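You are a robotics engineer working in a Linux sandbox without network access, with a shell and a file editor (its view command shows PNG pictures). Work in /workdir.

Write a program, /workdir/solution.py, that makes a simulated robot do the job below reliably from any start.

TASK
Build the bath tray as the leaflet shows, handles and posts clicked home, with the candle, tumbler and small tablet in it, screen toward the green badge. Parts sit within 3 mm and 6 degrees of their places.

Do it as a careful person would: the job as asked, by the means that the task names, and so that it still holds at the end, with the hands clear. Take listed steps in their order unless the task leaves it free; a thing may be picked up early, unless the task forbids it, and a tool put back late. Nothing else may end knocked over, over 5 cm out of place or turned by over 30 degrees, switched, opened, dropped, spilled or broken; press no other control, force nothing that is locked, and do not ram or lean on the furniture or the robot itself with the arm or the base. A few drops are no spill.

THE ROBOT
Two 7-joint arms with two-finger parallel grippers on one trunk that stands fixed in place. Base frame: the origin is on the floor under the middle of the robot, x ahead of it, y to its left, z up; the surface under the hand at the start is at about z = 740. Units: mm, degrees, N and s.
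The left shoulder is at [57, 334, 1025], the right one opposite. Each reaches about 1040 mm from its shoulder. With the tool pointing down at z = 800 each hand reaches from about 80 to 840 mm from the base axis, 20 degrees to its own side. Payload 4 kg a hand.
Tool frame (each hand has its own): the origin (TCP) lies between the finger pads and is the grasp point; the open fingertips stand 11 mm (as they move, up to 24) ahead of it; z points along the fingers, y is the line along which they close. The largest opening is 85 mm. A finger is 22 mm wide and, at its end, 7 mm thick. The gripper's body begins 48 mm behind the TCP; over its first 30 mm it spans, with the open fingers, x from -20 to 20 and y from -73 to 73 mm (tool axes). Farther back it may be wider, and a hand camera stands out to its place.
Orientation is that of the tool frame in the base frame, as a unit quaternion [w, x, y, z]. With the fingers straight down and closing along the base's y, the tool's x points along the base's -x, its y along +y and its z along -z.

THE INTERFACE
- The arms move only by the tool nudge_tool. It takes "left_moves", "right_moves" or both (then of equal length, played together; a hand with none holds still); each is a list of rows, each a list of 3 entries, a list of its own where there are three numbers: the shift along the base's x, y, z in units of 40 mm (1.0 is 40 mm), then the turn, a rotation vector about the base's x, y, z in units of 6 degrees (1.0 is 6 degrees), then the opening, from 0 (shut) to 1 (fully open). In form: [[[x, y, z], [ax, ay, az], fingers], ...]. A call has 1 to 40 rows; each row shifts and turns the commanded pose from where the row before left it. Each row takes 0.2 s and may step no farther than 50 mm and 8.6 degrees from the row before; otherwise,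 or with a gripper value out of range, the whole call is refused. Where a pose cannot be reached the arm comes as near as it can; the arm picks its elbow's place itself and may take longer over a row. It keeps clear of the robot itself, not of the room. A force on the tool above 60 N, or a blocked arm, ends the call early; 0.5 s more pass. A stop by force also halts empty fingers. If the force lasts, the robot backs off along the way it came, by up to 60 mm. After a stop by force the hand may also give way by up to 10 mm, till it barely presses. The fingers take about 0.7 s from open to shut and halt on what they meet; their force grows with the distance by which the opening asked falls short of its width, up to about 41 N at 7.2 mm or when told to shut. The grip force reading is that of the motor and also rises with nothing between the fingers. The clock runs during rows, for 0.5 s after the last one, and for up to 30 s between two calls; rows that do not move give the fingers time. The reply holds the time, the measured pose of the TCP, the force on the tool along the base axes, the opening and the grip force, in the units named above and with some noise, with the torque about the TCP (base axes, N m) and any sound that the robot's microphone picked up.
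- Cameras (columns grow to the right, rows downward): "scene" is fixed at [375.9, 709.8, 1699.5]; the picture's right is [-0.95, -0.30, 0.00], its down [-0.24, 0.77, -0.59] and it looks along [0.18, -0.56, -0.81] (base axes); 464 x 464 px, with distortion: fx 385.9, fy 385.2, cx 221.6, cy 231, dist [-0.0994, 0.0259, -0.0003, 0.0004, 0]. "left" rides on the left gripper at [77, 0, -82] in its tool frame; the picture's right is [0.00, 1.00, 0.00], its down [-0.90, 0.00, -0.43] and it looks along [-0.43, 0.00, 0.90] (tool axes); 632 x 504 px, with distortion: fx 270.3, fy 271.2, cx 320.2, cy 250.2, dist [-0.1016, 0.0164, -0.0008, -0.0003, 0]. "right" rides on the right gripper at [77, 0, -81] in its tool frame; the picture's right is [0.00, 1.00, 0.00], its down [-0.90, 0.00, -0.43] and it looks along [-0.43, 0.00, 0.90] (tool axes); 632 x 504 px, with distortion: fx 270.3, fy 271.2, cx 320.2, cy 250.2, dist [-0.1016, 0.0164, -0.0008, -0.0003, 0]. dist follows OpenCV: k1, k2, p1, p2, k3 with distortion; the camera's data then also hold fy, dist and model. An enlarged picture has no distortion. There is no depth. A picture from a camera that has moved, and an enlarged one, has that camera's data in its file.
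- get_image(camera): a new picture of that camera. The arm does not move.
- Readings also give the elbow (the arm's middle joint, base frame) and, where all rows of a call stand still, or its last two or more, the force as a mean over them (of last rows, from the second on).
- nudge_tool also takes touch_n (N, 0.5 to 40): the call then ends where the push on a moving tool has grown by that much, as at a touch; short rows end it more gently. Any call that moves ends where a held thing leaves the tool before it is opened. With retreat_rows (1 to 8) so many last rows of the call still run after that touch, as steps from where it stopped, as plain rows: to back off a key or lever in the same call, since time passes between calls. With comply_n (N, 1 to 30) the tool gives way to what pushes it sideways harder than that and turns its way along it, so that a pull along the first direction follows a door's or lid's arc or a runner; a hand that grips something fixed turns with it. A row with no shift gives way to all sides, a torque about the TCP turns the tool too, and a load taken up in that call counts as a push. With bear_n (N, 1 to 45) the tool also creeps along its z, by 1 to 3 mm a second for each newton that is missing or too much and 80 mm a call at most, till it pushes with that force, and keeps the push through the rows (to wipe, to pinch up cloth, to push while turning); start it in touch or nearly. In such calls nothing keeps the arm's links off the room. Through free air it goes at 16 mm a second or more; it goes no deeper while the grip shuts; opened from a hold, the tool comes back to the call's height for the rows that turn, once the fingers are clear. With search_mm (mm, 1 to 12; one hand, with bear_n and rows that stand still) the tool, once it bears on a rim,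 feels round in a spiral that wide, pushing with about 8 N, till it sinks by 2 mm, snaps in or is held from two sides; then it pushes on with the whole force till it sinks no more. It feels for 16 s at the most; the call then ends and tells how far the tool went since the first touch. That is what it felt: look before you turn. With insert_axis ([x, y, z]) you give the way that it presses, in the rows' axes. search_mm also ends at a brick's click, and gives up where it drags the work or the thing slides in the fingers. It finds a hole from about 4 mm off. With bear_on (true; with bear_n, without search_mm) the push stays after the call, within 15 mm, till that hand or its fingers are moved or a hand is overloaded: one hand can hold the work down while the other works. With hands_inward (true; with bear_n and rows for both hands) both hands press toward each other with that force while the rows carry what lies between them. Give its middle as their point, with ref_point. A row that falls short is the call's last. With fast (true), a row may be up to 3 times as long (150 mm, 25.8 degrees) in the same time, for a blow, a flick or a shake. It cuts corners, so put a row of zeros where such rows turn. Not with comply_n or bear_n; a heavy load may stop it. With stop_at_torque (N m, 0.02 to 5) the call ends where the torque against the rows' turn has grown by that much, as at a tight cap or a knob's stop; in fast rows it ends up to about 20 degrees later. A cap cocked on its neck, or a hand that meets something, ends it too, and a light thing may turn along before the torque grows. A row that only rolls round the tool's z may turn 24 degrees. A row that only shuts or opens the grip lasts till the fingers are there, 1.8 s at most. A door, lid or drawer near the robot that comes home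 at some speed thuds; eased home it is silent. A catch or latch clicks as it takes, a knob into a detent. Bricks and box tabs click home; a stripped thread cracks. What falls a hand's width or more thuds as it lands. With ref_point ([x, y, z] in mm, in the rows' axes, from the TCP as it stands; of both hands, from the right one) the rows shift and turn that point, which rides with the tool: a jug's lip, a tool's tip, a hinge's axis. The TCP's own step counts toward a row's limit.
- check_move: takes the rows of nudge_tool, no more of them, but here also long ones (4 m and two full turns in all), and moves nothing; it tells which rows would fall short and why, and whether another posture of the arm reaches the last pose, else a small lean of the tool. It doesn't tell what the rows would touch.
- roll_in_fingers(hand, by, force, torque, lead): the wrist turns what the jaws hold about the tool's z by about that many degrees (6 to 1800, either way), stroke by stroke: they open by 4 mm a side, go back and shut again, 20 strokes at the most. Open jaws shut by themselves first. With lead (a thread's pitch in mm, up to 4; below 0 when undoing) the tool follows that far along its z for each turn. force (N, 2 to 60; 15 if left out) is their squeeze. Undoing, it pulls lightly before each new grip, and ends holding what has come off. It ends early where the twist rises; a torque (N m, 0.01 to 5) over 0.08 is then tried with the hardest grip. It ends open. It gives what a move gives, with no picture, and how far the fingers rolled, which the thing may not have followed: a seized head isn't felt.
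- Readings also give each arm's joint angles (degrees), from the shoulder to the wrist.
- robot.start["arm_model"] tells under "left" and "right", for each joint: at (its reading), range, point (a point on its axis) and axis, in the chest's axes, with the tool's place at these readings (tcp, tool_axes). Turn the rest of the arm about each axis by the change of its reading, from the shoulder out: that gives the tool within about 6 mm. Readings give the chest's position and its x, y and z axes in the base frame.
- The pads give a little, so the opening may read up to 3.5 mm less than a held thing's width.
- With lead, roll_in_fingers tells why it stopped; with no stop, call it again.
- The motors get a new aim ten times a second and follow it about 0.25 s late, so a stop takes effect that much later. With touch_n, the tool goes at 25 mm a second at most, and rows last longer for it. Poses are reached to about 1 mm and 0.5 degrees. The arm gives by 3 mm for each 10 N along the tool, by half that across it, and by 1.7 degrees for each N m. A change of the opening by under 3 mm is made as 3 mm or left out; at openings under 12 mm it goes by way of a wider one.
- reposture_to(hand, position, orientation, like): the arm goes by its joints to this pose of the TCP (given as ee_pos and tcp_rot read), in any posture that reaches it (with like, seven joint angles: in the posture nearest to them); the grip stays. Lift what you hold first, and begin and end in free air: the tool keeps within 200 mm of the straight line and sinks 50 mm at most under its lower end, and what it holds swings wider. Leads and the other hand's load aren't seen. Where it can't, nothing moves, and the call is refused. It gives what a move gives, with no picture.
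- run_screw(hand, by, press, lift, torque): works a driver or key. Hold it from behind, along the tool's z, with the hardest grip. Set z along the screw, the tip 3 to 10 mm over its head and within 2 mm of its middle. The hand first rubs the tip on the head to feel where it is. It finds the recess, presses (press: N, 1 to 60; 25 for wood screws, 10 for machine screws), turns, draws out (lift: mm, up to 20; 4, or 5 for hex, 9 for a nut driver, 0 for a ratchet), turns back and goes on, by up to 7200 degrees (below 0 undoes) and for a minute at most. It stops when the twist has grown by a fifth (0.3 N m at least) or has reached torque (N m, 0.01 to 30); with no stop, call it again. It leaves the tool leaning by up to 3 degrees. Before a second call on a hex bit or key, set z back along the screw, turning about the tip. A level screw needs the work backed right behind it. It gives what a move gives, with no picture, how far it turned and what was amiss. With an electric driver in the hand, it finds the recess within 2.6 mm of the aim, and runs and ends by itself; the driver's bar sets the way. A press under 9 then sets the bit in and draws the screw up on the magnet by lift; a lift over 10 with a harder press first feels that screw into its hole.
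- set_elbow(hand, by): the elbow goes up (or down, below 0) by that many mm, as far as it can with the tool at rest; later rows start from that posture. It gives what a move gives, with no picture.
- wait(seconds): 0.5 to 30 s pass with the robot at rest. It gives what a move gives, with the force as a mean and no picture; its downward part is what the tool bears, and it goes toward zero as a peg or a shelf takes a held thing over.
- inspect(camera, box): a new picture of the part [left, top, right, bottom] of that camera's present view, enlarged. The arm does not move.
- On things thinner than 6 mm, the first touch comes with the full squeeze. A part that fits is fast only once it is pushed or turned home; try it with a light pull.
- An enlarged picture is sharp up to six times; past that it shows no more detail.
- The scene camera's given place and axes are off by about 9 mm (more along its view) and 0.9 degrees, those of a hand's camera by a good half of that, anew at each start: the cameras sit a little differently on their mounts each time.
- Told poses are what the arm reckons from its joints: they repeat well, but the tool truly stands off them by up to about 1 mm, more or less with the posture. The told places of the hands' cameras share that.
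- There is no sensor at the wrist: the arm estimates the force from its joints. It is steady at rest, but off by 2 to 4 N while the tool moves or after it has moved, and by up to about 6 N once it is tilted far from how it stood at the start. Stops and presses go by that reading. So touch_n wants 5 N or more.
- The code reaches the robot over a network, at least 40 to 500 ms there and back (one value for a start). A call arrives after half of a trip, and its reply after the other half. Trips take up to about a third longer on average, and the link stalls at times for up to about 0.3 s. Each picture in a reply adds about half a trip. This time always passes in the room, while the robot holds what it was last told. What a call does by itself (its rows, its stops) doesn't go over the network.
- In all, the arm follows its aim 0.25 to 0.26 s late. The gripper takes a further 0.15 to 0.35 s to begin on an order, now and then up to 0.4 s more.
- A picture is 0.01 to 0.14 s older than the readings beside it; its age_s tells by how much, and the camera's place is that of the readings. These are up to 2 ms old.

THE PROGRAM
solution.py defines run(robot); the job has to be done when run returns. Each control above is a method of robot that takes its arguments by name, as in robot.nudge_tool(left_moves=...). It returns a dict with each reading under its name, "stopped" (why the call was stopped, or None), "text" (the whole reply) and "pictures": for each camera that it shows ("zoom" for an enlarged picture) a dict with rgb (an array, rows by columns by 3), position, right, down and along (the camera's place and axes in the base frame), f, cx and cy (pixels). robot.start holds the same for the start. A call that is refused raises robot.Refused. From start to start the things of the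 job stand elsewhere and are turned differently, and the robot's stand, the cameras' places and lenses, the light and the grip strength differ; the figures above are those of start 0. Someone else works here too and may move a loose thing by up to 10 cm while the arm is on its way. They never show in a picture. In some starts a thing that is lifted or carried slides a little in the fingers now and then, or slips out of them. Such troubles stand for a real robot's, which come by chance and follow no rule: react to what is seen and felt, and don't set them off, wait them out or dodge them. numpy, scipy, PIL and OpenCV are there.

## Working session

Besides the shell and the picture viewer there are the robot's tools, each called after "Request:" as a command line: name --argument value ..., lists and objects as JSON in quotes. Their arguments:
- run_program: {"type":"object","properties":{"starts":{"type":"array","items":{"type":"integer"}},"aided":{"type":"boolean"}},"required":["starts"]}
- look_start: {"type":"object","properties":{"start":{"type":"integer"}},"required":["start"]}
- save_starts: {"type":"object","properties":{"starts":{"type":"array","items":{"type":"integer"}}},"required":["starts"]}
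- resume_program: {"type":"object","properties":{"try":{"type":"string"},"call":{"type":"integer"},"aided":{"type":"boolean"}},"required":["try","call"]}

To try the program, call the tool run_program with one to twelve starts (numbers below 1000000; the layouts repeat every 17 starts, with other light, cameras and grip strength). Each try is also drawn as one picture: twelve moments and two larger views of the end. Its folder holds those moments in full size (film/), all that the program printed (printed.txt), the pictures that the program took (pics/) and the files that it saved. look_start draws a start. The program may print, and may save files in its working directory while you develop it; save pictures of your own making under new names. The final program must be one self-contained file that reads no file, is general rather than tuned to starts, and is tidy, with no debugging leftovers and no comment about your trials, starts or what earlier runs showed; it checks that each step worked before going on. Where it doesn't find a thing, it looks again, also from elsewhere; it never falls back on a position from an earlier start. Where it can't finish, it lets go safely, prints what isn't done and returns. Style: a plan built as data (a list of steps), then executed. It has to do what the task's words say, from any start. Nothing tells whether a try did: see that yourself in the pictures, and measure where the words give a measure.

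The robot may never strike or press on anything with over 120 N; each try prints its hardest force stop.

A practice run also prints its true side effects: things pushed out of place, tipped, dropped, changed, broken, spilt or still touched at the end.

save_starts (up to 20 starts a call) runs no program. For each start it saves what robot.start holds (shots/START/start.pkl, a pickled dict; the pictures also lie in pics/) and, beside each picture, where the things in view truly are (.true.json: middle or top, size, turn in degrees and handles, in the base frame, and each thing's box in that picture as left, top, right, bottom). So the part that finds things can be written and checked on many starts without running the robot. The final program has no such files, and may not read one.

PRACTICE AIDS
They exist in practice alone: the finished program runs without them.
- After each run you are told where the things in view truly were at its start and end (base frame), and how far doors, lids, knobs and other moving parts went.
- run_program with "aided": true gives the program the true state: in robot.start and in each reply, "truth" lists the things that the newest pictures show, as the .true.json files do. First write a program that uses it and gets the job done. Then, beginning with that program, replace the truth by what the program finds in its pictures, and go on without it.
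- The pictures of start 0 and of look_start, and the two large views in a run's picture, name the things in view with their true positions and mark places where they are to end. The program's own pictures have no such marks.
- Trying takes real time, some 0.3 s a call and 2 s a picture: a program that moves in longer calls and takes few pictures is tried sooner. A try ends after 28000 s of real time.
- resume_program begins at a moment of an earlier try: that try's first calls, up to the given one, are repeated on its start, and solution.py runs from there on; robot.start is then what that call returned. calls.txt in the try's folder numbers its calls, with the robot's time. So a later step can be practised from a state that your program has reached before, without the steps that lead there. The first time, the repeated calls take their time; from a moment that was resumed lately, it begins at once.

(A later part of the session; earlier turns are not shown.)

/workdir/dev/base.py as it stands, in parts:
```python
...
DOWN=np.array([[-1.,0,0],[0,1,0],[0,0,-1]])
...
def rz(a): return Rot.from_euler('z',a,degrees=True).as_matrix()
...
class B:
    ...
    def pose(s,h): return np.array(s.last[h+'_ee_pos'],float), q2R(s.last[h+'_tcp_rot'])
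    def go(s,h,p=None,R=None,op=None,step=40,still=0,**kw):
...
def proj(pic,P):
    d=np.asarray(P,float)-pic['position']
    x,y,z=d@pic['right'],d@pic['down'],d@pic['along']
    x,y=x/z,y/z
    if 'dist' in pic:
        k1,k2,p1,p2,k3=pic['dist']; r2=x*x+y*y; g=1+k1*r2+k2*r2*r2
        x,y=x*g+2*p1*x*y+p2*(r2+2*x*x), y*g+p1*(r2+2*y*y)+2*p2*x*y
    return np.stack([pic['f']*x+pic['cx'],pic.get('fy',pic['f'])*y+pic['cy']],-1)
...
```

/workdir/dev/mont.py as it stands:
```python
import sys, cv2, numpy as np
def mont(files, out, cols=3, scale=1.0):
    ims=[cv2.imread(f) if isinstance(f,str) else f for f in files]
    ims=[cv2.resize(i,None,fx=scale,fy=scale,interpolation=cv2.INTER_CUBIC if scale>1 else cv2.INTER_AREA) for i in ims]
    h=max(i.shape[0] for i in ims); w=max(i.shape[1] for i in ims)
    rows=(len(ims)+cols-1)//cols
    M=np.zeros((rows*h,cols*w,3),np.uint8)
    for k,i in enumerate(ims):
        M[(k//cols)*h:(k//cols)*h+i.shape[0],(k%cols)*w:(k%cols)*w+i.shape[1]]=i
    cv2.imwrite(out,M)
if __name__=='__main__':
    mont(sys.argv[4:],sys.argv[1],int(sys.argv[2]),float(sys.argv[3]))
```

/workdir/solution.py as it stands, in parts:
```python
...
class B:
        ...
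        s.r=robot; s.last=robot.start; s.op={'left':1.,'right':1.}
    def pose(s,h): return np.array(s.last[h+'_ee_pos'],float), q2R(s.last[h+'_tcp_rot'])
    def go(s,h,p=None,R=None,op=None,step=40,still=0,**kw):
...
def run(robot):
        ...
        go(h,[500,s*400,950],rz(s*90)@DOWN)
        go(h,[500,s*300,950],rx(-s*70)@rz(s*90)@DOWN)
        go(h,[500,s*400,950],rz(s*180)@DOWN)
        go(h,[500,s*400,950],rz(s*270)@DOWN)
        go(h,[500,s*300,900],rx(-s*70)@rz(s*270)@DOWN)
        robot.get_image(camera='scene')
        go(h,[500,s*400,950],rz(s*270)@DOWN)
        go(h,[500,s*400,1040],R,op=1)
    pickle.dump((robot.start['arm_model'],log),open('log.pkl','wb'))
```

```bash
cd /workdir; python3 - <<'E'
import pickle
for s in range(17):
    d=pickle.load(open(f'shots/{s}/start.pkl','rb'))
    p=d['pictures']['left']; q=d['pictures']['right']
    import numpy as np
    print(s,np.round(d['left_joint angles']).astype(int),np.round(d['right_joint angles']).astype(int),np.round(d['left_ee_pos']),np.round(d['right_ee_pos']),p['f'],p['rgb'].shape[:2],(p['position']-d['left_ee_pos']).round(0),p['along'].round(2),p['dist'][0])
E
cat dev/base.py > solution.py; cat >> solution.py <<'E'
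def run(robot):
    b=B(robot); h='right'
    b.go(h,[500,-400,1040],rz(-90)@DOWN); b.go(h,[535,-100,900],rz(-180)@DOWN)
    c,Rc=b.pose(h)
    def mv(d,w=(0,0,0),n=1,still=0,tag=''):
        nonlocal c,Rc
        d=np.array(d,float); w=np.array(w,float)
        b.last=robot.nudge_tool(right_moves=[[list(d/n/40),list(w/n/6),1]]*n+[[[0,0,0],[0,0,0],1]]*still)
        c=c+d; Rc=Rot.from_rotvec(w,degrees=True).as_matrix()@Rc
        p,R=b.pose(h); print(tag,(p-c).round(1),Rot.from_matrix(R@Rc.T).as_rotvec(degrees=True).round(1),file=F)
    F=open('o.txt','w')
    for i in range(5): mv([0,0,0],tag='zero')
    for i in range(3):
        b.last=robot.wait(seconds=1); p,R=b.pose(h); print('wait',(p-c).round(1),file=F)
    for i in range(8): mv([0,0.3,0],tag='y.3')
    for i in range(6): mv([-0.5,0,0],tag='x.5')
    for i in range(5): mv([0,0,0],[0,0,.2],tag='rz')
    for i in range(6): mv([0,0,-30*(-1)**i],n=3,tag='z30')
    for i in range(6): mv([0,-200*(-1)**i,0],n=6,tag='y200')
    for i in range(4): mv([0,-200*(-1)**i,0],n=6,still=5,tag='y200s')
    for i in range(3):
        r=robot.get_image(camera=h); p=r['pictures'][h]; print(p['position'],p['right'],p['along'],list(r.keys()),file=F)
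    F.close()
E
```

```text
0 [-37  35 -65  88  32  77 149] [ -1  32 -40  73  20  82 143] [504. 317. 996.] [ 524. -146. 1035.] 270.3 (504, 632) [-76.   1.  80.] [ 0.43  0.   -0.9 ] -0.1016
1 [ -6  24 -32  81  13  78 154] [-26  33 -66  82  30  84 140] [ 500.  212. 1038.] [ 494. -228. 1040.] 270.3 (504, 632) [-77.  -1.  80.] [ 0.43  0.   -0.9 ] -0.1016
2 [ -7  20 -24  89   8  73 162] [-10  30 -48  75  22  84 143] [ 482.  250. 1020.] [ 512. -180. 1048.] 270.3 (504, 632) [-77.  -1.  81.] [ 0.43 -0.   -0.9 ] -0.1016
3 [   9   15   30   87   -7   81 -159] [ 40  19  -4  89   2  72 135] [ 460.  426. 1070.] [ 375.  -30. 1014.] 270.3 (504, 632) [-78.   0.  81.] [ 0.43  0.   -0.9 ] -0.1016
4 [-40  33 -73  82  31  88 148] [ -5  31 -41  79  21  77 143] [ 489.  309. 1065.] [ 517. -168. 1010.] 270.3 (504, 632) [-76.   0.  81.] [ 0.43 -0.   -0.9 ] -0.1016
5 [  16   19   41   86  -13   80 -154] [ 46  21   0  80   0  78 133] [ 481.  424. 1053.] [ 376.    6. 1042.] 270.3 (504, 632) [-76.  -1.  80.] [ 0.43 -0.   -0.9 ] -0.1016
6 [ -8  24 -33  86  13  74 154] [ 12  24 -29  81  12  78 138] [ 496.  221. 1014.] [ 451.  -90. 1034.] 270.3 (504, 632) [-77.   1.  81.] [ 0.43 -0.   -0.9 ] -0.1016
7 [-26  39 -72  87  38  81 132] [ -7  33 -44  81  23  75 142] [ 497.  222. 1001.] [ 516. -170.  994.] 270.3 (504, 632) [-77.  -1.  80.] [ 0.43  0.   -0.9 ] -0.1016
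8 [121 -41  75  92  40  99 136] [ 16  23 -23  79   9  80 141] [ 428.  335. 1090.] [ 450.  -89. 1050.] 270.3 (504, 632) [-76.   1.  80.] [ 0.43  0.   -0.9 ] -0.1016
9 [  7  18 -29  80   9  84 144] [-41  33 -81  86  33  89 141] [ 440.  132. 1085.] [ 464. -285. 1067.] 270.3 (504, 632) [-77.  -1.  80.] [ 0.43 -0.   -0.9 ] -0.1016
10 [-25  39 -71  86  37  82 133] [ -7  19 -44  87  13  79 142] [ 498.  218. 1008.] [ 432. -158. 1057.] 270.3 (504, 632) [-78.   0.  80.] [ 0.43  0.   -0.9 ] -0.1016
11 [-36  32 -70  93  31  77 142] [  2  35 -39  73  21  80 140] [ 469.  274. 1006.] [ 529. -122. 1011.] 270.3 (504, 632) [-77.  -1.  81.] [ 0.43  0.   -0.9 ] -0.1016
12 [   1   34   43   78  -23   77 -138] [ 46  19   1  76   0  85 135] [528. 536. 988.] [ 376.   -8. 1087.] 270.3 (504, 632) [-77.   1.  81.] [ 0.43  0.   -0.9 ] -0.1016
13 [-10  31 -43  84  22  73 144] [  0  33 -40  74  21  80 142] [510. 189. 987.] [ 526. -139. 1021.] 270.3 (504, 632) [-77.   1.  81.] [ 0.43 -0.   -0.9 ] -0.1016
14 [-32  38 -60  81  33  80 151] [  8  20 -31  77  10  86 143] [542. 316. 997.] [ 443. -123. 1093.] 270.3 (504, 632) [-78.   0.  81.] [ 0.43  0.   -0.9 ] -0.1016
15 [-44  40 -73  86  39  82 150] [ 19  23 -20  76   8  83 141] [ 512.  363. 1003.] [ 453.  -80. 1064.] 270.3 (504, 632) [-76.  -0.  81.] [ 0.43 -0.   -0.9 ] -0.1016
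16 [-15  19 -34  82  10  82 161] [ 23  23 -17  69   7  89 141] [ 477.  260. 1073.] [ 455.  -69. 1096.] 270.3 (504, 632) [-76.  -1.  80.] [ 0.43  0.   -0.9 ] -0.1016
```

Request:
run_program --starts '[0]'

```text
start 0: the program ran to its end; ended at 65 s after 48 calls; force stops 0; side effects: none; picture: runs/006_start0/film.png
truly, at the start (base frame, mm): bath tray frame middle [535.0, 12.0, 759.0], turned -91.0 degrees; peg slat middle [482.0, 459.0, 751.0], turned 179.0 degrees; plain slat middle [482.0, -386.0, 747.0], turned -1.0 degrees; socket slat middle [569.0, 496.0, 755.0], turned -163.0 degrees; plain slat middle [374.0, 366.0, 747.0], turned -166.0 degrees; socket slat middle [545.0, -399.0, 755.0], turned 0.0 degrees; plain slat middle [754.0, 316.0, 747.0], turned 40.0 degrees; peg slat middle [389.0, -444.0, 751.0], turned -17.0 degrees; back bar middle [702.0, -391.0, 747.0], turned 110.0 degrees; grooved ledge middle [602.0, -407.0, 750.0], turned -86.0 degrees; votive dish middle [382.0, 61.0, 753.0], turned -21.0 degrees; tumbler holder middle [380.0, -57.0, 754.0], turned -132.0 degrees; votive candle middle [694.0, 487.0, 763.0], turned -7.0 degrees; tumbler middle [781.0, 167.0, 784.0], turned 50.0 degrees; small tablet middle [728.0, -178.0, 814.0], turned -76.0 degrees; tray handle middle [361.0, 189.0, 751.0], turned -137.0 degrees
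truly, at the end (base frame, mm): bath tray frame middle [535.0, 12.0, 759.0], turned -91.0 degrees; peg slat middle [482.0, 459.0, 751.0], turned 179.0 degrees; plain slat middle [482.0, -386.0, 747.0], turned -1.0 degrees; socket slat middle [569.0, 496.0, 755.0], turned -163.0 degrees; plain slat middle [374.0, 366.0, 747.0], turned -166.0 degrees; socket slat middle [545.0, -399.0, 755.0], turned 0.0 degrees; plain slat middle [754.0, 316.0, 747.0], turned 40.0 degrees; peg slat middle [389.0, -444.0, 751.0], turned -17.0 degrees; back bar middle [702.0, -391.0, 747.0], turned 110.0 degrees; grooved ledge middle [602.0, -407.0, 750.0], turned -86.0 degrees; votive dish middle [382.0, 61.0, 753.0], turned -21.0 degrees; tumbler holder middle [380.0, -57.0, 754.0], turned -132.0 degrees; votive candle middle [694.0, 487.0, 763.0], turned -7.0 degrees; tumbler middle [781.0, 167.0, 784.0], turned 50.0 degrees; small tablet middle [728.0, -178.0, 814.0], turned -76.0 degrees; tray handle middle [361.0, 189.0, 751.0], turned -137.0 degrees
go right [ 500. -400. 1040.] -> [ 499.1 -401.  1039.7] rot err [0.24 0.08 0.08] F [-1.0, 1.0, 0.9] w 85.2 t 3.0 None []
go right [ 535. -100.  900.] -> [535.6 -99.  900.4] rot err [-0.11  0.34 -0.46] F [-0.5, -1.6, 1.0] w 85.2 t 6.0 None []
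```

```bash
cd /workdir; d=$(ls -d runs/* | tail -1); cat $d/o.txt
```

```text
zero [-0.3  0.   0. ] [ 0.1 -0.   0.2]
zero [-0.3  0.  -0.1] [ 0.1 -0.   0.2]
zero [-0.3  0.  -0.1] [ 0.1 -0.   0.2]
zero [-0.3 -0.1 -0.1] [ 0.1 -0.   0.2]
zero [-0.3  0.  -0.1] [ 0.1 -0.   0.2]
wait [-0.3  0.  -0.1]
wait [-0.3  0.  -0.1]
wait [-0.3 -0.1 -0.1]
y.3 [-0.3 -0.3 -0.1] [ 0.1 -0.   0.2]
y.3 [-0.3 -0.7 -0.1] [ 0.1 -0.   0.2]
y.3 [-0.6  0.   0.1] [ 0.1 -0.   0.2]
y.3 [-0.6 -0.4  0. ] [ 0.1 -0.   0.2]
y.3 [-0.6 -0.7  0.1] [ 0.1 -0.   0.2]
y.3 [-0.6 -1.   0. ] [ 0.1 -0.   0.2]
y.3 [ 0.1  0.1 -0.2] [ 0.1 -0.   0.2]
y.3 [ 0.2 -0.2  0. ] [ 0.1 -0.   0.2]
x.5 [-0.3 -0.6  0.1] [ 0.1 -0.   0.2]
x.5 [ 0.2 -0.6  0. ] [ 0.1 -0.   0.2]
x.5 [-0.2 -0.1  0.1] [ 0.1 -0.   0.2]
x.5 [ 0.5 -0.4 -0.2] [ 0.1 -0.   0.2]
x.5 [-0.1 -0.7 -0.2] [ 0.1 -0.   0.2]
x.5 [0.4 0.4 0. ] [ 0.1 -0.   0.2]
rz [ 0.3  0.3 -0.2] [ 0.1 -0.   0. ]
rz [ 0.4  0.3 -0.1] [0.1 0.  0.4]
rz [ 0.4  0.3 -0.1] [0.1 0.  0.2]
rz [ 0.4  0.3 -0.1] [0.1 0.  0.5]
rz [ 0.3  0.4 -0.1] [0.1 0.  0.3]
z30 [-0.3 -0.1 -0.7] [0.1 0.  0.3]
z30 [-0.5 -0.2  0.5] [0.1 0.  0.3]
z30 [-0.3 -0.1 -0.7] [0.1 0.  0.3]
z30 [0.1 0.1 0.1] [0.1 0.  0.3]
z30 [-0.4  0.  -0.5] [0.1 0.1 0.3]
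z30 [-0.7  0.   0.6] [0.2 0.  0.3]
y200 [-0.5  0.1 -0.6] [0.3 0.1 0.3]
y200 [ 0.  -0.7 -0.1] [-0.1  0.1  0.1]
y200 [0.1 1.1 0. ] [0.1 0.  0.3]
y200 [ 0.4 -0.6 -0.2] [0.1 0.  0.3]
y200 [-0.2  0.5 -0.1] [0.1 0.  0.3]
y200 [ 0.5 -0.5 -0.2] [0.1 0.  0.3]
y200s [0.4 0.6 0.4] [0.1 0.  0.3]
y200s [-0.1 -0.2  0. ] [0.1 0.  0.3]
y200s [-0.2  0.  -0.2] [0.1 0.1 0.3]
y200s [-0.2 -0.7  0.2] [0.1 0.  0.3]
[610.4 -96.  981.7] [ 0.0156 -0.9999 -0.0014] [-0.4366 -0.0055 -0.8996] ['stopped', 'text', 'taken', 'pictures']
[610.4 -96.  981.7] [ 0.0156 -0.9999 -0.0014] [-0.4366 -0.0056 -0.8996] ['stopped', 'text', 'taken', 'pictures']
[610.4 -96.  981.7] [ 0.0156 -0.9999 -0.0013] [-0.4366 -0.0056 -0.8996] ['stopped', 'text', 'taken', 'pictures']
```

```bash
cd /workdir
cat > dev/kin.py <<'E'
import numpy as np, pickle, sys
sys.path.insert(0,'dev')
from base import *
am,log=pickle.load(open('runs/005_start17/log.pkl','rb'))
def fk(m,q):
    R=np.eye(3); t=np.array([0,0,1024.8]); ax=[];pt=[]
    for i in range(7):
        a=np.array(m['axis'][i]); p=np.array(m['point'][i])
        ax.append(R@a); pt.append(R@p+t)
        M=Rot.from_rotvec(a/np.linalg.norm(a)*np.radians(q[i]-m['at'][i])).as_matrix()
        t=t+R@(p-M@p); R=R@M
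    P=R@np.array(m['tcp'])+t; Rt=R@np.array(m['tool_axes']).T
    ax=np.array(ax);pt=np.array(pt)
    return P,Rt,np.vstack([np.cross(ax,P-pt).T/1000,ax.T])
for h,q0,P0,q1,P1 in log:
    q=np.array(q0); m=am[h]
    w=Rot.from_matrix(P1[1]@P0[1].T).as_rotvec()
    for s in np.linspace(0,1,60):
        p=P0[0]+s*(P1[0]-P0[0]); R=Rot.from_rotvec(w*s).as_matrix()@P0[1]
        for k in range(2):
            P,Rt,J=fk(m,q); e=np.r_[(p-P)/1000,Rot.from_matrix(R@Rt.T).as_rotvec()]
            q=q+np.degrees(J.T@np.linalg.solve(J@J.T+1e-5*np.eye(6),e))
    print(h,np.round(q1).astype(int),np.round(q-q1).astype(int),(fk(m,q1)[0]-P1[0]).round(0))
E
python3 dev/kin.py | awk 'NR%2==0'
cat > dev/rect.py <<'E'
import numpy as np, cv2, json, sys
sys.path.insert(0,'/workdir/dev')
from base import proj
def load(f):
    p=json.load(open(f.replace('.png','.json')))
    p={k:(np.array(v) if isinstance(v,list) else v) for k,v in p.items()}
    p['rgb']=cv2.imread(f)[:,:,::-1].copy(); return p
def rect(pic,o,ex,ey,w,h,s=5,grid=True):
    u,v=np.meshgrid((np.arange(int(w*s))-w*s/2)/s,(np.arange(int(h*s))-h*s/2)/s)
    P=np.array(o)+u[...,None]*np.array(ex)+v[...,None]*np.array(ey)
    m=proj(pic,P).astype(np.float32)
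    im=cv2.remap(pic['rgb'][:,:,::-1].copy(),m[...,0],m[...,1],cv2.INTER_CUBIC)
    if grid:
        for x in range(-200,201,10):
            X=int(x*s+w*s/2); Y=int(x*s+h*s/2)
            cv2.line(im,(X,0),(X,8),(0,0,255)); cv2.putText(im,str(x),(X-10,20),0,.33,(0,0,255))
            cv2.line(im,(0,Y),(8,Y),(0,0,255)); cv2.putText(im,str(x),(10,Y+3),0,.33,(0,0,255))
            for y in range(-200,201,10):
                cv2.circle(im,(X,int(y*s+h*s/2)),1,(255,0,0),-1)
    return im
E
python3 - <<'E'
import sys; sys.path.insert(0,'/workdir/dev')
from rect import *; from mont import mont
d='/workdir/runs/004_start0/pics/'
def ax(a): a=np.radians(a); return [np.cos(a),np.sin(a),0]
L=[rect(load(d+'020_zoom.png'),[569,496,754],ax(107),ax(17),190,60),
rect(load(d+'022_zoom.png'),[482,459,754],ax(89),ax(-1),190,60),
rect(load(d+'056_zoom.png'),[602,-407,760],ax(94),ax(4),190,60),
rect(load(d+'058_zoom.png'),[702,-391,754],ax(110),ax(20),190,60),
rect(load(d+'027_zoom.png'),[361,189,751],ax(-47),ax(-137),190,60),
rect(load(d+'024_zoom.png'),[540,272,767],ax(-1),ax(-91),190,60)]
mont(L,'/workdir/dev/m.png',2)
E
```

```text
right [-10  20  -1  84   0  77   9] [0 0 0 0 0 0 0] [0. 0. 0.]
left [  33   66  120   88  -63  117 -175] [0 0 0 0 0 0 0] [ 0. -0. -0.]
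right [ 27  44  -5  82   5  55 -34] [0 0 0 0 0 0 0] [-0.  0.  0.]
right [ 26  44  -5  82   4  55 -33] [0 0 0 0 0 0 0] [ 1. -0. -0.]
right [  1  17  -5 134   3  28 -10] [0 0 0 0 0 0 0] [-0.  0. -0.]
right [-27  33  18 106 -14  44 -38] [ 1  0  1  0 -1  0  1] [-0. -0.  0.]
right [-14  57   2  42  -2  82  16] [0 0 0 0 0 0 0] [-0. -0.  0.]
right [-21  57 -18  42  10  54 101] [0 0 0 0 0 0 0] [0. 1. 0.]
right [-53  57 -39  91 -33  74 129] [0 0 0 0 0 0 0] [-0.  0. -0.]
right [ 14  26  34  96 -16  64 -65] [0 0 1 0 0 0 1] [0. 0. 0.]
right [ 14  26  34  96 -16  63 -65] [1 0 1 0 0 0 0] [ 0. -0.  0.]
left [  33   66  120   88  -63  117 -175] [0 0 0 0 0 0 0] [ 0.  1. -0.]
left [  34   66  120   89  -63  117 -176] [0 0 0 0 0 0 0] [0. 1. 0.]
left [  34   66  121   90  -64  117 -175] [0 0 0 0 0 0 0] [-0. -0. -0.]
left [ 63  43  88 137 -56  57 -28] [ 0 10  9  0 -4 11  7] [-0. -0. -0.]
left [  3  65  66  44 -56  93 -54] [ 0  0  1  0 -1  0  0] [-0.  0.  1.]
left [ -2  59  42  43 -36  86 120] [ 0  0 -1  0  1  0  0] [-0. -1.  0.]
left [ 25  29  51  97 -24  66 123] [-1  0 -2  0  1  0 -1] [-0.  1. -0.]
left [ 29  33  59  96 -30  69  38] [0 0 1 0 0 0 0] [ 0. -0. -1.]
left [-13  58  30  94 -67 106 -17] [ 7  4 13  0 -5  9  4] [-0.  0.  0.]
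left [ 16  21  36  85 -12  78  21] [0 0 1 0 0 0 0] [-0. -1. -0.]
```

View /workdir/dev/m.png

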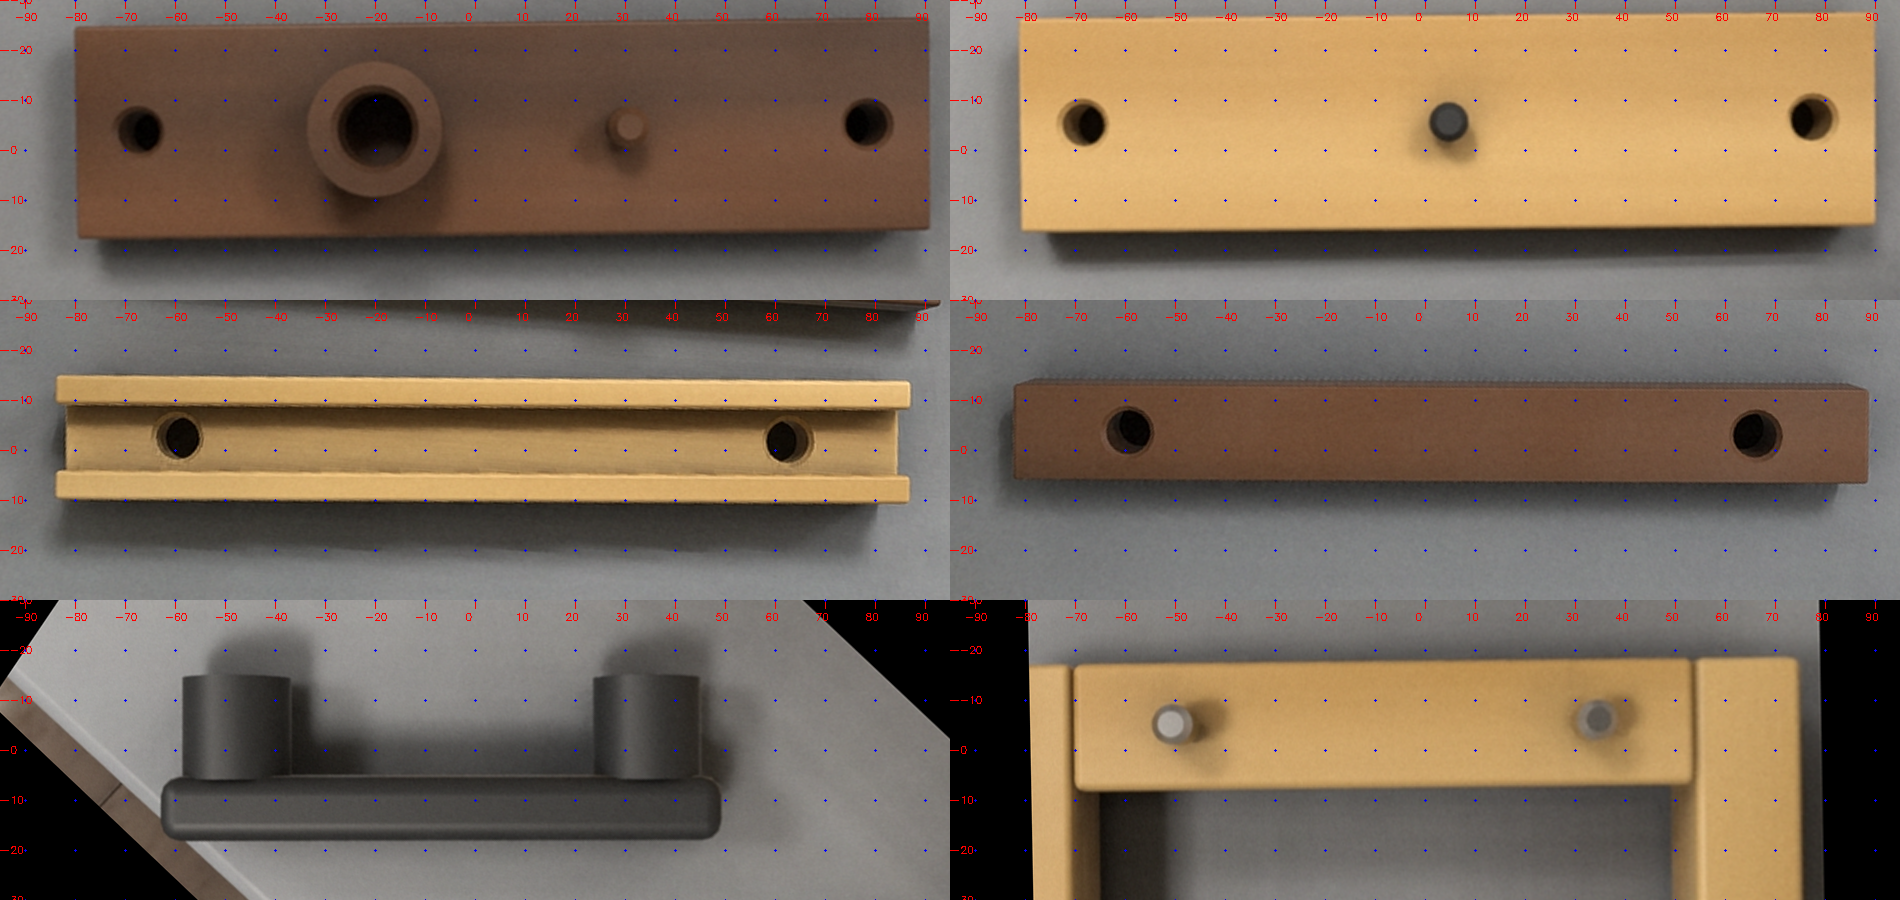

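```bash
cd /workdir
mkdir -p src; cat > src/a_geom.py <<'E'
"""Builds the bath tray of the leaflet with two arms and their hand cameras.

Lengths are in mm, angles in degrees, poses are 4 x 4 matrices.
"""
from dataclasses import dataclass, field
from itertools import product

import cv2
import numpy as np
from scipy.spatial.transform import Rotation

# ---------------------------------------------------------------- geometry

TABLE = 740.0
X, Y, Z = np.eye(3)


def pose(position=(0, 0, 0), rotation=None):
    t = np.eye(4)
    t[:3, 3] = position
    if rotation is not None:
        t[:3, :3] = rotation
    return t


def turn(vector):
    """The rotation matrix of a rotation vector in degrees."""
    return cv2.Rodrigues(np.radians(np.asarray(vector, float)))[0]


def turn_between(a, b):
    """The rotation vector, in base axes, that turns pose a into pose b."""
    return Rotation.from_matrix(b[:3, :3] @ a[:3, :3].T).as_rotvec(degrees=True)


def planar(x, y, z, yaw=0.0):
    return pose((x, y, z), turn(Z * yaw))


def shifted(t, by):
    return pose(t[:3, 3] + by, t[:3, :3])


def inverse(t):
    return pose(-t[:3, :3].T @ t[:3, 3], t[:3, :3].T)


def apply(t, points):
    return np.asarray(points, float) @ t[:3, :3].T + t[:3, 3]


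def norm(v):
    return np.linalg.norm(v, axis=-1)


def unit(v):
    return v / np.maximum(norm(v), 1e-9)[..., None]


def angle(a, b):
    return float(np.degrees(np.arccos(np.clip(unit(a) @ unit(b), -1, 1))))


def heading(v):
    return float(np.degrees(np.arctan2(v[1], v[0])))


def glide(a, b, laps=0, step=40.0, turn_step=7.5):
    """Poses from a to b: a straight line, a spin about the vertical (with whole laps added) and a tilt."""
    x, y, z, w = Rotation.from_matrix(b[:3, :3] @ a[:3, :3].T).as_quat(canonical=True)
    spin = np.degrees(2 * np.arctan2(z, w)) + 360 * laps
    tilt = turn_between(a, pose(rotation=turn(-Z * spin)) @ b)
    way = b[:3, 3] - a[:3, 3]
    n = int(max(1, np.ceil(norm(way) / step), np.ceil(np.hypot(spin, norm(tilt)) / turn_step)))
    return [pose(a[:3, 3] + s * way, turn(Z * spin * s) @ turn(tilt * s) @ a[:3, :3])
            for s in np.arange(1, n + 1) / n]


E
cat > src/d_arm.py <<'E'
# ---------------------------------------------------------------- arms


class Chain:
    """An arm's kinematics; foresees the joint angles that the robot's own controller will pick."""

    def __init__(self, start, side):
        model = start["arm_model"][side]
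        self.chest = pose(start["chest position"], np.array(start["chest axes"]).T)
        self.at = np.array(model["at"])
        self.points = np.array(model["point"])
        self.axes = unit(np.array(model["axis"]))
        self.tool = pose(model["tcp"], Rotation.from_matrix(np.array(model["tool_axes"]).T).as_matrix())
        self.low, self.high = np.array(model["range"]).T + np.array([[5, 5, 5, 12, 5, 4, 6], [-5, -5, -5, -2, -5, -4, -6]])
        self.shoulder = apply(self.chest, self.points[1])
        self.sign = 1 if side == "left" else -1

    def forward(self, joints):
        """The tool's pose and the joints' points and axes."""
        rotation, shift = self.chest[:3, :3], self.chest[:3, 3]
        points, axes = [], []
        for point, axis, change in zip(self.points, self.axes, joints - self.at):
            points.append(rotation @ point + shift)
            axes.append(rotation @ axis)
            rotation = rotation @ turn(axis * change)
            shift = points[-1] - rotation @ point
        return pose(shift, rotation) @ self.tool, np.array(points), np.array(axes)

    def solve(self, joints, goal, rounds=6):
        """The nearest joint angles that put the tool at goal, limits aside; None if there are none."""
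        for _ in range(rounds):
            tool, points, axes = self.forward(joints)
            error = np.r_[(goal - tool)[:3, 3] / 300, cv2.Rodrigues(goal[:3, :3] @ tool[:3, :3].T)[0].ravel()]
            if norm(error) < 0.003:
                return joints
            jacobian = np.vstack([np.cross(axes, tool[:3, 3] - points).T / 300, axes.T])
            change = np.degrees(jacobian.T @ np.linalg.solve(jacobian @ jacobian.T + 1e-4 * np.eye(6), error))
            joints = joints + change * min(1, 20 / np.abs(change).max())
        return None

    def allows(self, joints):
        if joints is None or (joints < self.low).any() or (joints > self.high).any():
            return False
        return self.forward(joints)[1][3, 2] > self.shoulder[2] + 60

    def follow(self, joints, path):
        """The joint angles at the end of a path of tool poses; None if a limit is met on the way."""
        for goal in path:
            joints = self.solve(joints, goal)
            if not self.allows(joints):
                return None
        return joints

    def posture(self, goal):
        """Joint angles for a tool pose with the elbow high; None if the pose is out of reach."""
        wrist = goal[:3, 3] - 310 * goal[:3, 2] - self.shoulder
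        if not 255 < norm(wrist) < 730:
            return None
        joints = np.array([-self.sign * heading(wrist), 35, 0, 85, 0, 60, 0.0])
        tool = self.forward(joints)[0]
        roll = heading(goal[:3, 1]) - heading(tool[:3, 1])
        joints[6] = (180 - self.sign * roll) % 360 - 180
        for between in glide(self.forward(joints)[0], goal, step=80, turn_step=20):
            joints = self.solve(joints, between, 10)
            if joints is None:
                return None
        joints = (joints + 180) % 360 - 180
        return joints if self.allows(joints) else None


class Trouble(Exception):
    """A step did not go as planned."""


class Arm:
    """One arm with its gripper and hand camera."""

    def __init__(self, robot, side):
        self.robot, self.side = robot, side
        self.chain = Chain(robot.start, side)
        self.sign = self.chain.sign
        self.opening = 85.0
        self.note(robot.start)
        self.aim = self.tool
        self.told_mount = inverse(self.tool) @ camera_pose(robot.start["pictures"][side])
        self.mount = self.told_mount
        self.sounds = []

    def note(self, reply):
        w, x, y, z = reply[self.side + "_tcp_rot"]
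        self.tool = pose(reply[self.side + "_ee_pos"], Rotation.from_quat([x, y, z, w]).as_matrix())
        self.joints = np.array(reply[self.side + "_joint angles"])
        self.force = np.array(reply[self.side + "_force"])
        self.width = reply[self.side + "_width"]
        self.reply = reply

    def play(self, path, opening=None, rest=0, **options):
        """Runs through tool poses, a row each. Returns why the robot stopped early, or None."""
        if opening is not None:
            self.opening = float(np.clip(opening, 0, 85))
        path = list(path) or [self.aim]
        path += path[-1:] * rest
        for first in range(0, len(path), 40):
            rows = []
            for goal in path[first:first + 40]:
                rows.append([((goal - self.aim)[:3, 3] / 40).tolist(), (turn_between(self.aim, goal) / 6).tolist(),
                             self.opening / 85])
                self.aim = goal
            reply = self.robot.nudge_tool(**{self.side + "_moves": rows}, **options)
            self.note(reply)
            stop = reply["stopped"] or ("out of reach" if "out of reach" in reply["text"] else None)
            if stop:
                self.aim = self.tool
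                return stop
        return None

    def reposture(self, goal):
        x, y, z, w = Rotation.from_matrix(goal[:3, :3]).as_quat()
        self.note(self.robot.reposture_to(hand=self.side, position=goal[:3, 3].tolist(), orientation=[w, x, y, z],
                                          like=self.chain.posture(goal).tolist()))
        self.aim = goal


def camera_pose(picture):
    axes = np.column_stack([picture["right"], picture["down"], picture["along"]])
    return pose(picture["position"], Rotation.from_matrix(axes).as_matrix())


def tool_down(x, y, z, camera_heading):
    """A tool pose with the fingers down and the camera on the side of the given heading."""
    return pose((x, y, z), turn(Z * camera_heading) @ turn(X * 180))


E
cat > dev/build.sh <<'E'
#!/bin/bash
cd /workdir; cat src/*.py > dev/sol.py; cp dev/sol.py solution.py; for t in "$@"; do cat dev/$t >> solution.py; done; python3 -m py_compile solution.py
E
chmod +x dev/build.sh
cat > dev/t_survey.py <<'E'
def run(robot):
    arms=[Arm(robot,s) for s in ('left','right')]
    F=open('o.txt','w')
    def rep(a,tag): print(tag,a.side,a.joints.round(),(a.tool-a.aim)[:3,3].round(1),a.reply['t'],a.reply['stopped'],[l for l in a.reply['text'].split('\n') if not l.startswith(('left_','right_','chest','t:')) and 'allow a turn' not in l],file=F,flush=True)
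    for a in arms:
        try:
            a.reposture(tool_down(540,a.sign*500,1040,a.sign*90)); rep(a,'repost')
        except robot.Refused as e:
            print('REFUSED',a.side,e); print('REFUSED',e,file=F)
    for a in arms:
        s=a.sign
        for x,y,h in [(540,500,90),(600,500,0),(540,500,-90),(540,150,-90),(600,150,0),(540,150,90)]:
            a.play(glide(a.aim,tool_down(x,s*y,1040,s*h)),rest=1); rep(a,'go')
            robot.get_image(camera=a.side)
        robot.inspect(camera=a.side,box=[158,10,474,262])
        if s==1:
            a.play(glide(a.aim,pose((600,150,1040),turn(-Y*45)@tool_down(0,0,0,0)[:3,:3]))); rep(a,'leaf')
            robot.inspect(camera=a.side,box=[130,0,510,260])
        a.play(glide(a.aim,tool_down(480,s*500,1040,0)))
E
dev/build.sh t_survey.py
```

```text
(no output)
```

Request:
run_program --starts '[8,3,35]'

```text
start 8: the program ran to its end; ended at 71 s after 32 calls; force stops 0; side effects: none; picture: runs/007_start8/film.png
truly, at the start (base frame, mm): bath tray frame middle [569.0, 36.0, 759.0], turned -89.0 degrees; peg slat middle [480.0, 436.0, 751.0], turned -2.0 degrees; plain slat middle [475.0, -347.0, 747.0], turned -1.0 degrees; socket slat middle [564.0, 436.0, 755.0], turned -1.0 degrees; plain slat middle [391.0, 532.0, 747.0], turned 7.0 degrees; socket slat middle [547.0, -375.0, 755.0], turned 2.0 degrees; plain slat middle [634.0, 481.0, 747.0], turned 177.0 degrees; peg slat middle [373.0, -376.0, 751.0], turned 7.0 degrees; back bar middle [809.0, -274.0, 747.0], turned 4.0 degrees; grooved ledge middle [650.0, -351.0, 750.0], turned -82.0 degrees; votive dish middle [416.0, 155.0, 753.0], turned 30.0 degrees; tumbler holder middle [413.0, 44.0, 754.0], turned -9.0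 degrees; votive candle middle [777.0, 350.0, 763.0], turned -65.0 degrees; tumbler middle [733.0, 168.0, 784.0], turned 47.0 degrees; small tablet middle [753.0, -129.0, 814.0], turned -100.0 degrees; tray handle middle [421.0, 271.0, 751.0], turned 8.0 degrees
truly, at the end (base frame, mm): bath tray frame middle [569.0, 36.0, 759.0], turned -89.0 degrees; peg slat middle [480.0, 436.0, 751.0], turned -2.0 degrees; plain slat middle [475.0, -347.0, 747.0], turned -1.0 degrees; socket slat middle [564.0, 436.0, 755.0], turned -1.0 degrees; plain slat middle [391.0, 532.0, 747.0], turned 7.0 degrees; socket slat middle [547.0, -375.0, 755.0], turned 2.0 degrees; plain slat middle [634.0, 481.0, 747.0], turned 177.0 degrees; peg slat middle [373.0, -376.0, 751.0], turned 7.0 degrees; back bar middle [809.0, -274.0, 747.0], turned 4.0 degrees; grooved ledge middle [650.0, -351.0, 750.0], turned -82.0 degrees; votive dish middle [416.0, 155.0, 753.0], turned 30.0 degrees; tumbler holder middle [413.0, 44.0, 754.0], turned -9.0 degrees; votive candle middle [777.0, 350.0, 763.0], turned -65.0 degrees; tumbler middle [733.0, 168.0, 784.0], turned 47.0 degrees; small tablet middle [753.0, -129.0, 814.0], turned -100.0 degrees; tray handle middle [421.0, 271.0, 751.0], turned 8.0 degrees

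start 3: the program ran to its end; ended at 64 s after 32 calls; force stops 0; side effects: none; picture: runs/007_start3/film.png
truly, at the start (base frame, mm): bath tray frame middle [545.0, 100.0, 759.0], turned -90.0 degrees; peg slat middle [465.0, 548.0, 751.0], turned -1.0 degrees; plain slat middle [470.0, -320.0, 747.0], turned 7.0 degrees; socket slat middle [593.0, 535.0, 755.0], turned -1.0 degrees; plain slat middle [385.0, 480.0, 747.0], turned 5.0 degrees; socket slat middle [553.0, -291.0, 755.0], turned -6.0 degrees; plain slat middle [690.0, 297.0, 747.0], turned 0.0 degrees; peg slat middle [374.0, -347.0, 751.0], turned 6.0 degrees; back bar middle [788.0, -322.0, 747.0], turned 102.0 degrees; grooved ledge middle [646.0, -338.0, 750.0], turned -93.0 degrees; votive dish middle [413.0, 201.0, 753.0], turned 0.0 degrees; tumbler holder middle [402.0, 127.0, 754.0], turned 0.0 degrees; votive candle middle [714.0, 549.0, 763.0], turned 65.0 degrees; tumbler middle [724.0, 452.0, 784.0], turned 16.0 degrees; small tablet middle [733.0, -115.0, 814.0], turned -110.0 degrees; tray handle middle [369.0, 325.0, 751.0], turned 123.0 degrees
truly, at the end (base frame, mm): bath tray frame middle [545.0, 100.0, 759.0], turned -90.0 degrees; peg slat middle [465.0, 548.0, 751.0], turned -1.0 degrees; plain slat middle [470.0, -320.0, 747.0], turned 7.0 degrees; socket slat middle [593.0, 535.0, 755.0], turned -1.0 degrees; plain slat middle [385.0, 480.0, 747.0], turned 5.0 degrees; socket slat middle [553.0, -291.0, 755.0], turned -6.0 degrees; plain slat middle [690.0, 297.0, 747.0], turned 0.0 degrees; peg slat middle [374.0, -347.0, 751.0], turned 6.0 degrees; back bar middle [788.0, -322.0, 747.0], turned 102.0 degrees; grooved ledge middle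 [646.0, -338.0, 750.0], turned -93.0 degrees; votive dish middle [413.0, 201.0, 753.0], turned 0.0 degrees; tumbler holder middle [402.0, 127.0, 754.0], turned 0.0 degrees; votive candle middle [714.0, 549.0, 763.0], turned 65.0 degrees; tumbler middle [724.0, 452.0, 784.0], turned 16.0 degrees; small tablet middle [733.0, -115.0, 814.0], turned -110.0 degrees; tray handle middle [369.0, 325.0, 751.0], turned 123.0 degrees

start 35: the program ran to its end; ended at 71 s after 32 calls; force stops 0; side effects: none; picture: runs/007_start35/film.png
truly, at the start (base frame, mm): bath tray frame middle [530.0, -60.0, 759.0], turned -91.0 degrees; peg slat middle [507.0, 322.0, 751.0], turned 111.0 degrees; plain slat middle [469.0, -474.0, 747.0], turned -2.0 degrees; socket slat middle [673.0, 466.0, 755.0], turned 105.0 degrees; plain slat middle [363.0, 313.0, 747.0], turned -179.0 degrees; socket slat middle [584.0, -451.0, 755.0], turned -12.0 degrees; plain slat middle [718.0, 327.0, 747.0], turned 100.0 degrees; peg slat middle [367.0, -447.0, 751.0], turned 3.0 degrees; back bar middle [835.0, -335.0, 747.0], turned 83.0 degrees; grooved ledge middle [734.0, -544.0, 750.0], turned 91.0 degrees; votive dish middle [374.0, -12.0, 753.0], turned -93.0 degrees; tumbler holder middle [367.0, -106.0, 754.0], turned 119.0 degrees; votive candle middle [710.0, 244.0, 763.0], turned -50.0 degrees; tumbler middle [784.0, 82.0, 784.0], turned -8.0 degrees; small tablet middle [685.0, -227.0, 814.0], turned -106.0 degrees; tray handle middle [382.0, 113.0, 751.0], turned 148.0 degrees
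truly, at the end (base frame, mm): bath tray frame middle [530.0, -60.0, 759.0], turned -91.0 degrees; peg slat middle [507.0, 322.0, 751.0], turned 111.0 degrees; plain slat middle [469.0, -474.0, 747.0], turned -2.0 degrees; socket slat middle [673.0, 466.0, 755.0], turned 105.0 degrees; plain slat middle [363.0, 313.0, 747.0], turned -179.0 degrees; socket slat middle [584.0, -451.0, 755.0], turned -12.0 degrees; plain slat middle [718.0, 327.0, 747.0], turned 100.0 degrees; peg slat middle [367.0, -447.0, 751.0], turned 3.0 degrees; back bar middle [835.0, -335.0, 747.0], turned 83.0 degrees; grooved ledge middle [734.0, -544.0, 750.0], turned 91.0 degrees; votive dish middle [374.0, -12.0, 753.0], turned -93.0 degrees; tumbler holder middle [367.0, -106.0, 754.0], turned 119.0 degrees; votive candle middle [710.0, 244.0, 763.0], turned -50.0 degrees; tumbler middle [784.0, 82.0, 784.0], turned -8.0 degrees; small tablet middle [685.0, -227.0, 814.0], turned -106.0 degrees; tray handle middle [382.0, 113.0, 751.0], turned 148.0 degrees
```

```bash
cd /workdir; ls runs; cat runs/*_start8/o.txt
```

```text
002_start1
003_start0
004_start0
005_start17
006_start0
007_start3
007_start35
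007_start8
repost left [-19.  28.   1.  70.   0.  82. -70.] [-0.3 -0.1  0.1] 11.2 None []
repost right [-19.  28.   1.  71.  -0.  81. -70.] [0.3 0.6 0.4] 22.7 None []
go left [-19.  28.   1.  70.   0.  82. -70.] [-0.1 -0.2  0.2] 23.8 None []
go left [-26.  38. -19.  55.  12.  89.  10.] [0.1 0.3 0.4] 27.4 None []
go left [-42.  34. -42.  69.  22.  85.  93.] [-0.1 -0.6  0.1] 30.9 None []
go left [ -1.  34. -42.  68.  22.  85.  53.] [-0.1 -0.8 -0.4] 34.1 None []
go left [ 10.  39. -20.  54.  12.  89. -26.] [-0.1 -0.5 -0.5] 37.7 None []
go left [  21.   28.    0.   70.   -0.   81. -110.] [-0.2  0.1 -0.1] 41.3 None []
leaf left [ 26.  15.  -3. 109.  55.  26. -73.] [-0.1 -0.2  0.3] 45.6 None []
go right [-19.  28.   1.  71.  -0.  81. -70.] [0.2 0.2 0.2] 49.9 None []
go right [-26.  38. -19.  55.  12.  88.  11.] [-0.3 -0.1 -0.7] 53.5 None []
go right [-42.  33. -41.  70.  21.  84.  93.] [-0.4 -0.3 -0.2] 57.1 None []
go right [ -1.  34. -41.  69.  22.  85.  53.] [-0.3  0.8 -0.4] 60.0 None []
go right [ 10.  39. -20.  54.  12.  89. -26.] [0.1 0.2 0.4] 63.6 None []
go right [  21.   28.    0.   70.   -0.   82. -110.] [-0.6  0.2 -0.1] 67.3 None []
```

```bash
cd /workdir; python3 dev/mont.py dev/m.png 4 0.75 $(ls runs/007_start35/pics/*_{left,right}.png | grep -v 000_)
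```

```text
(no output)
```

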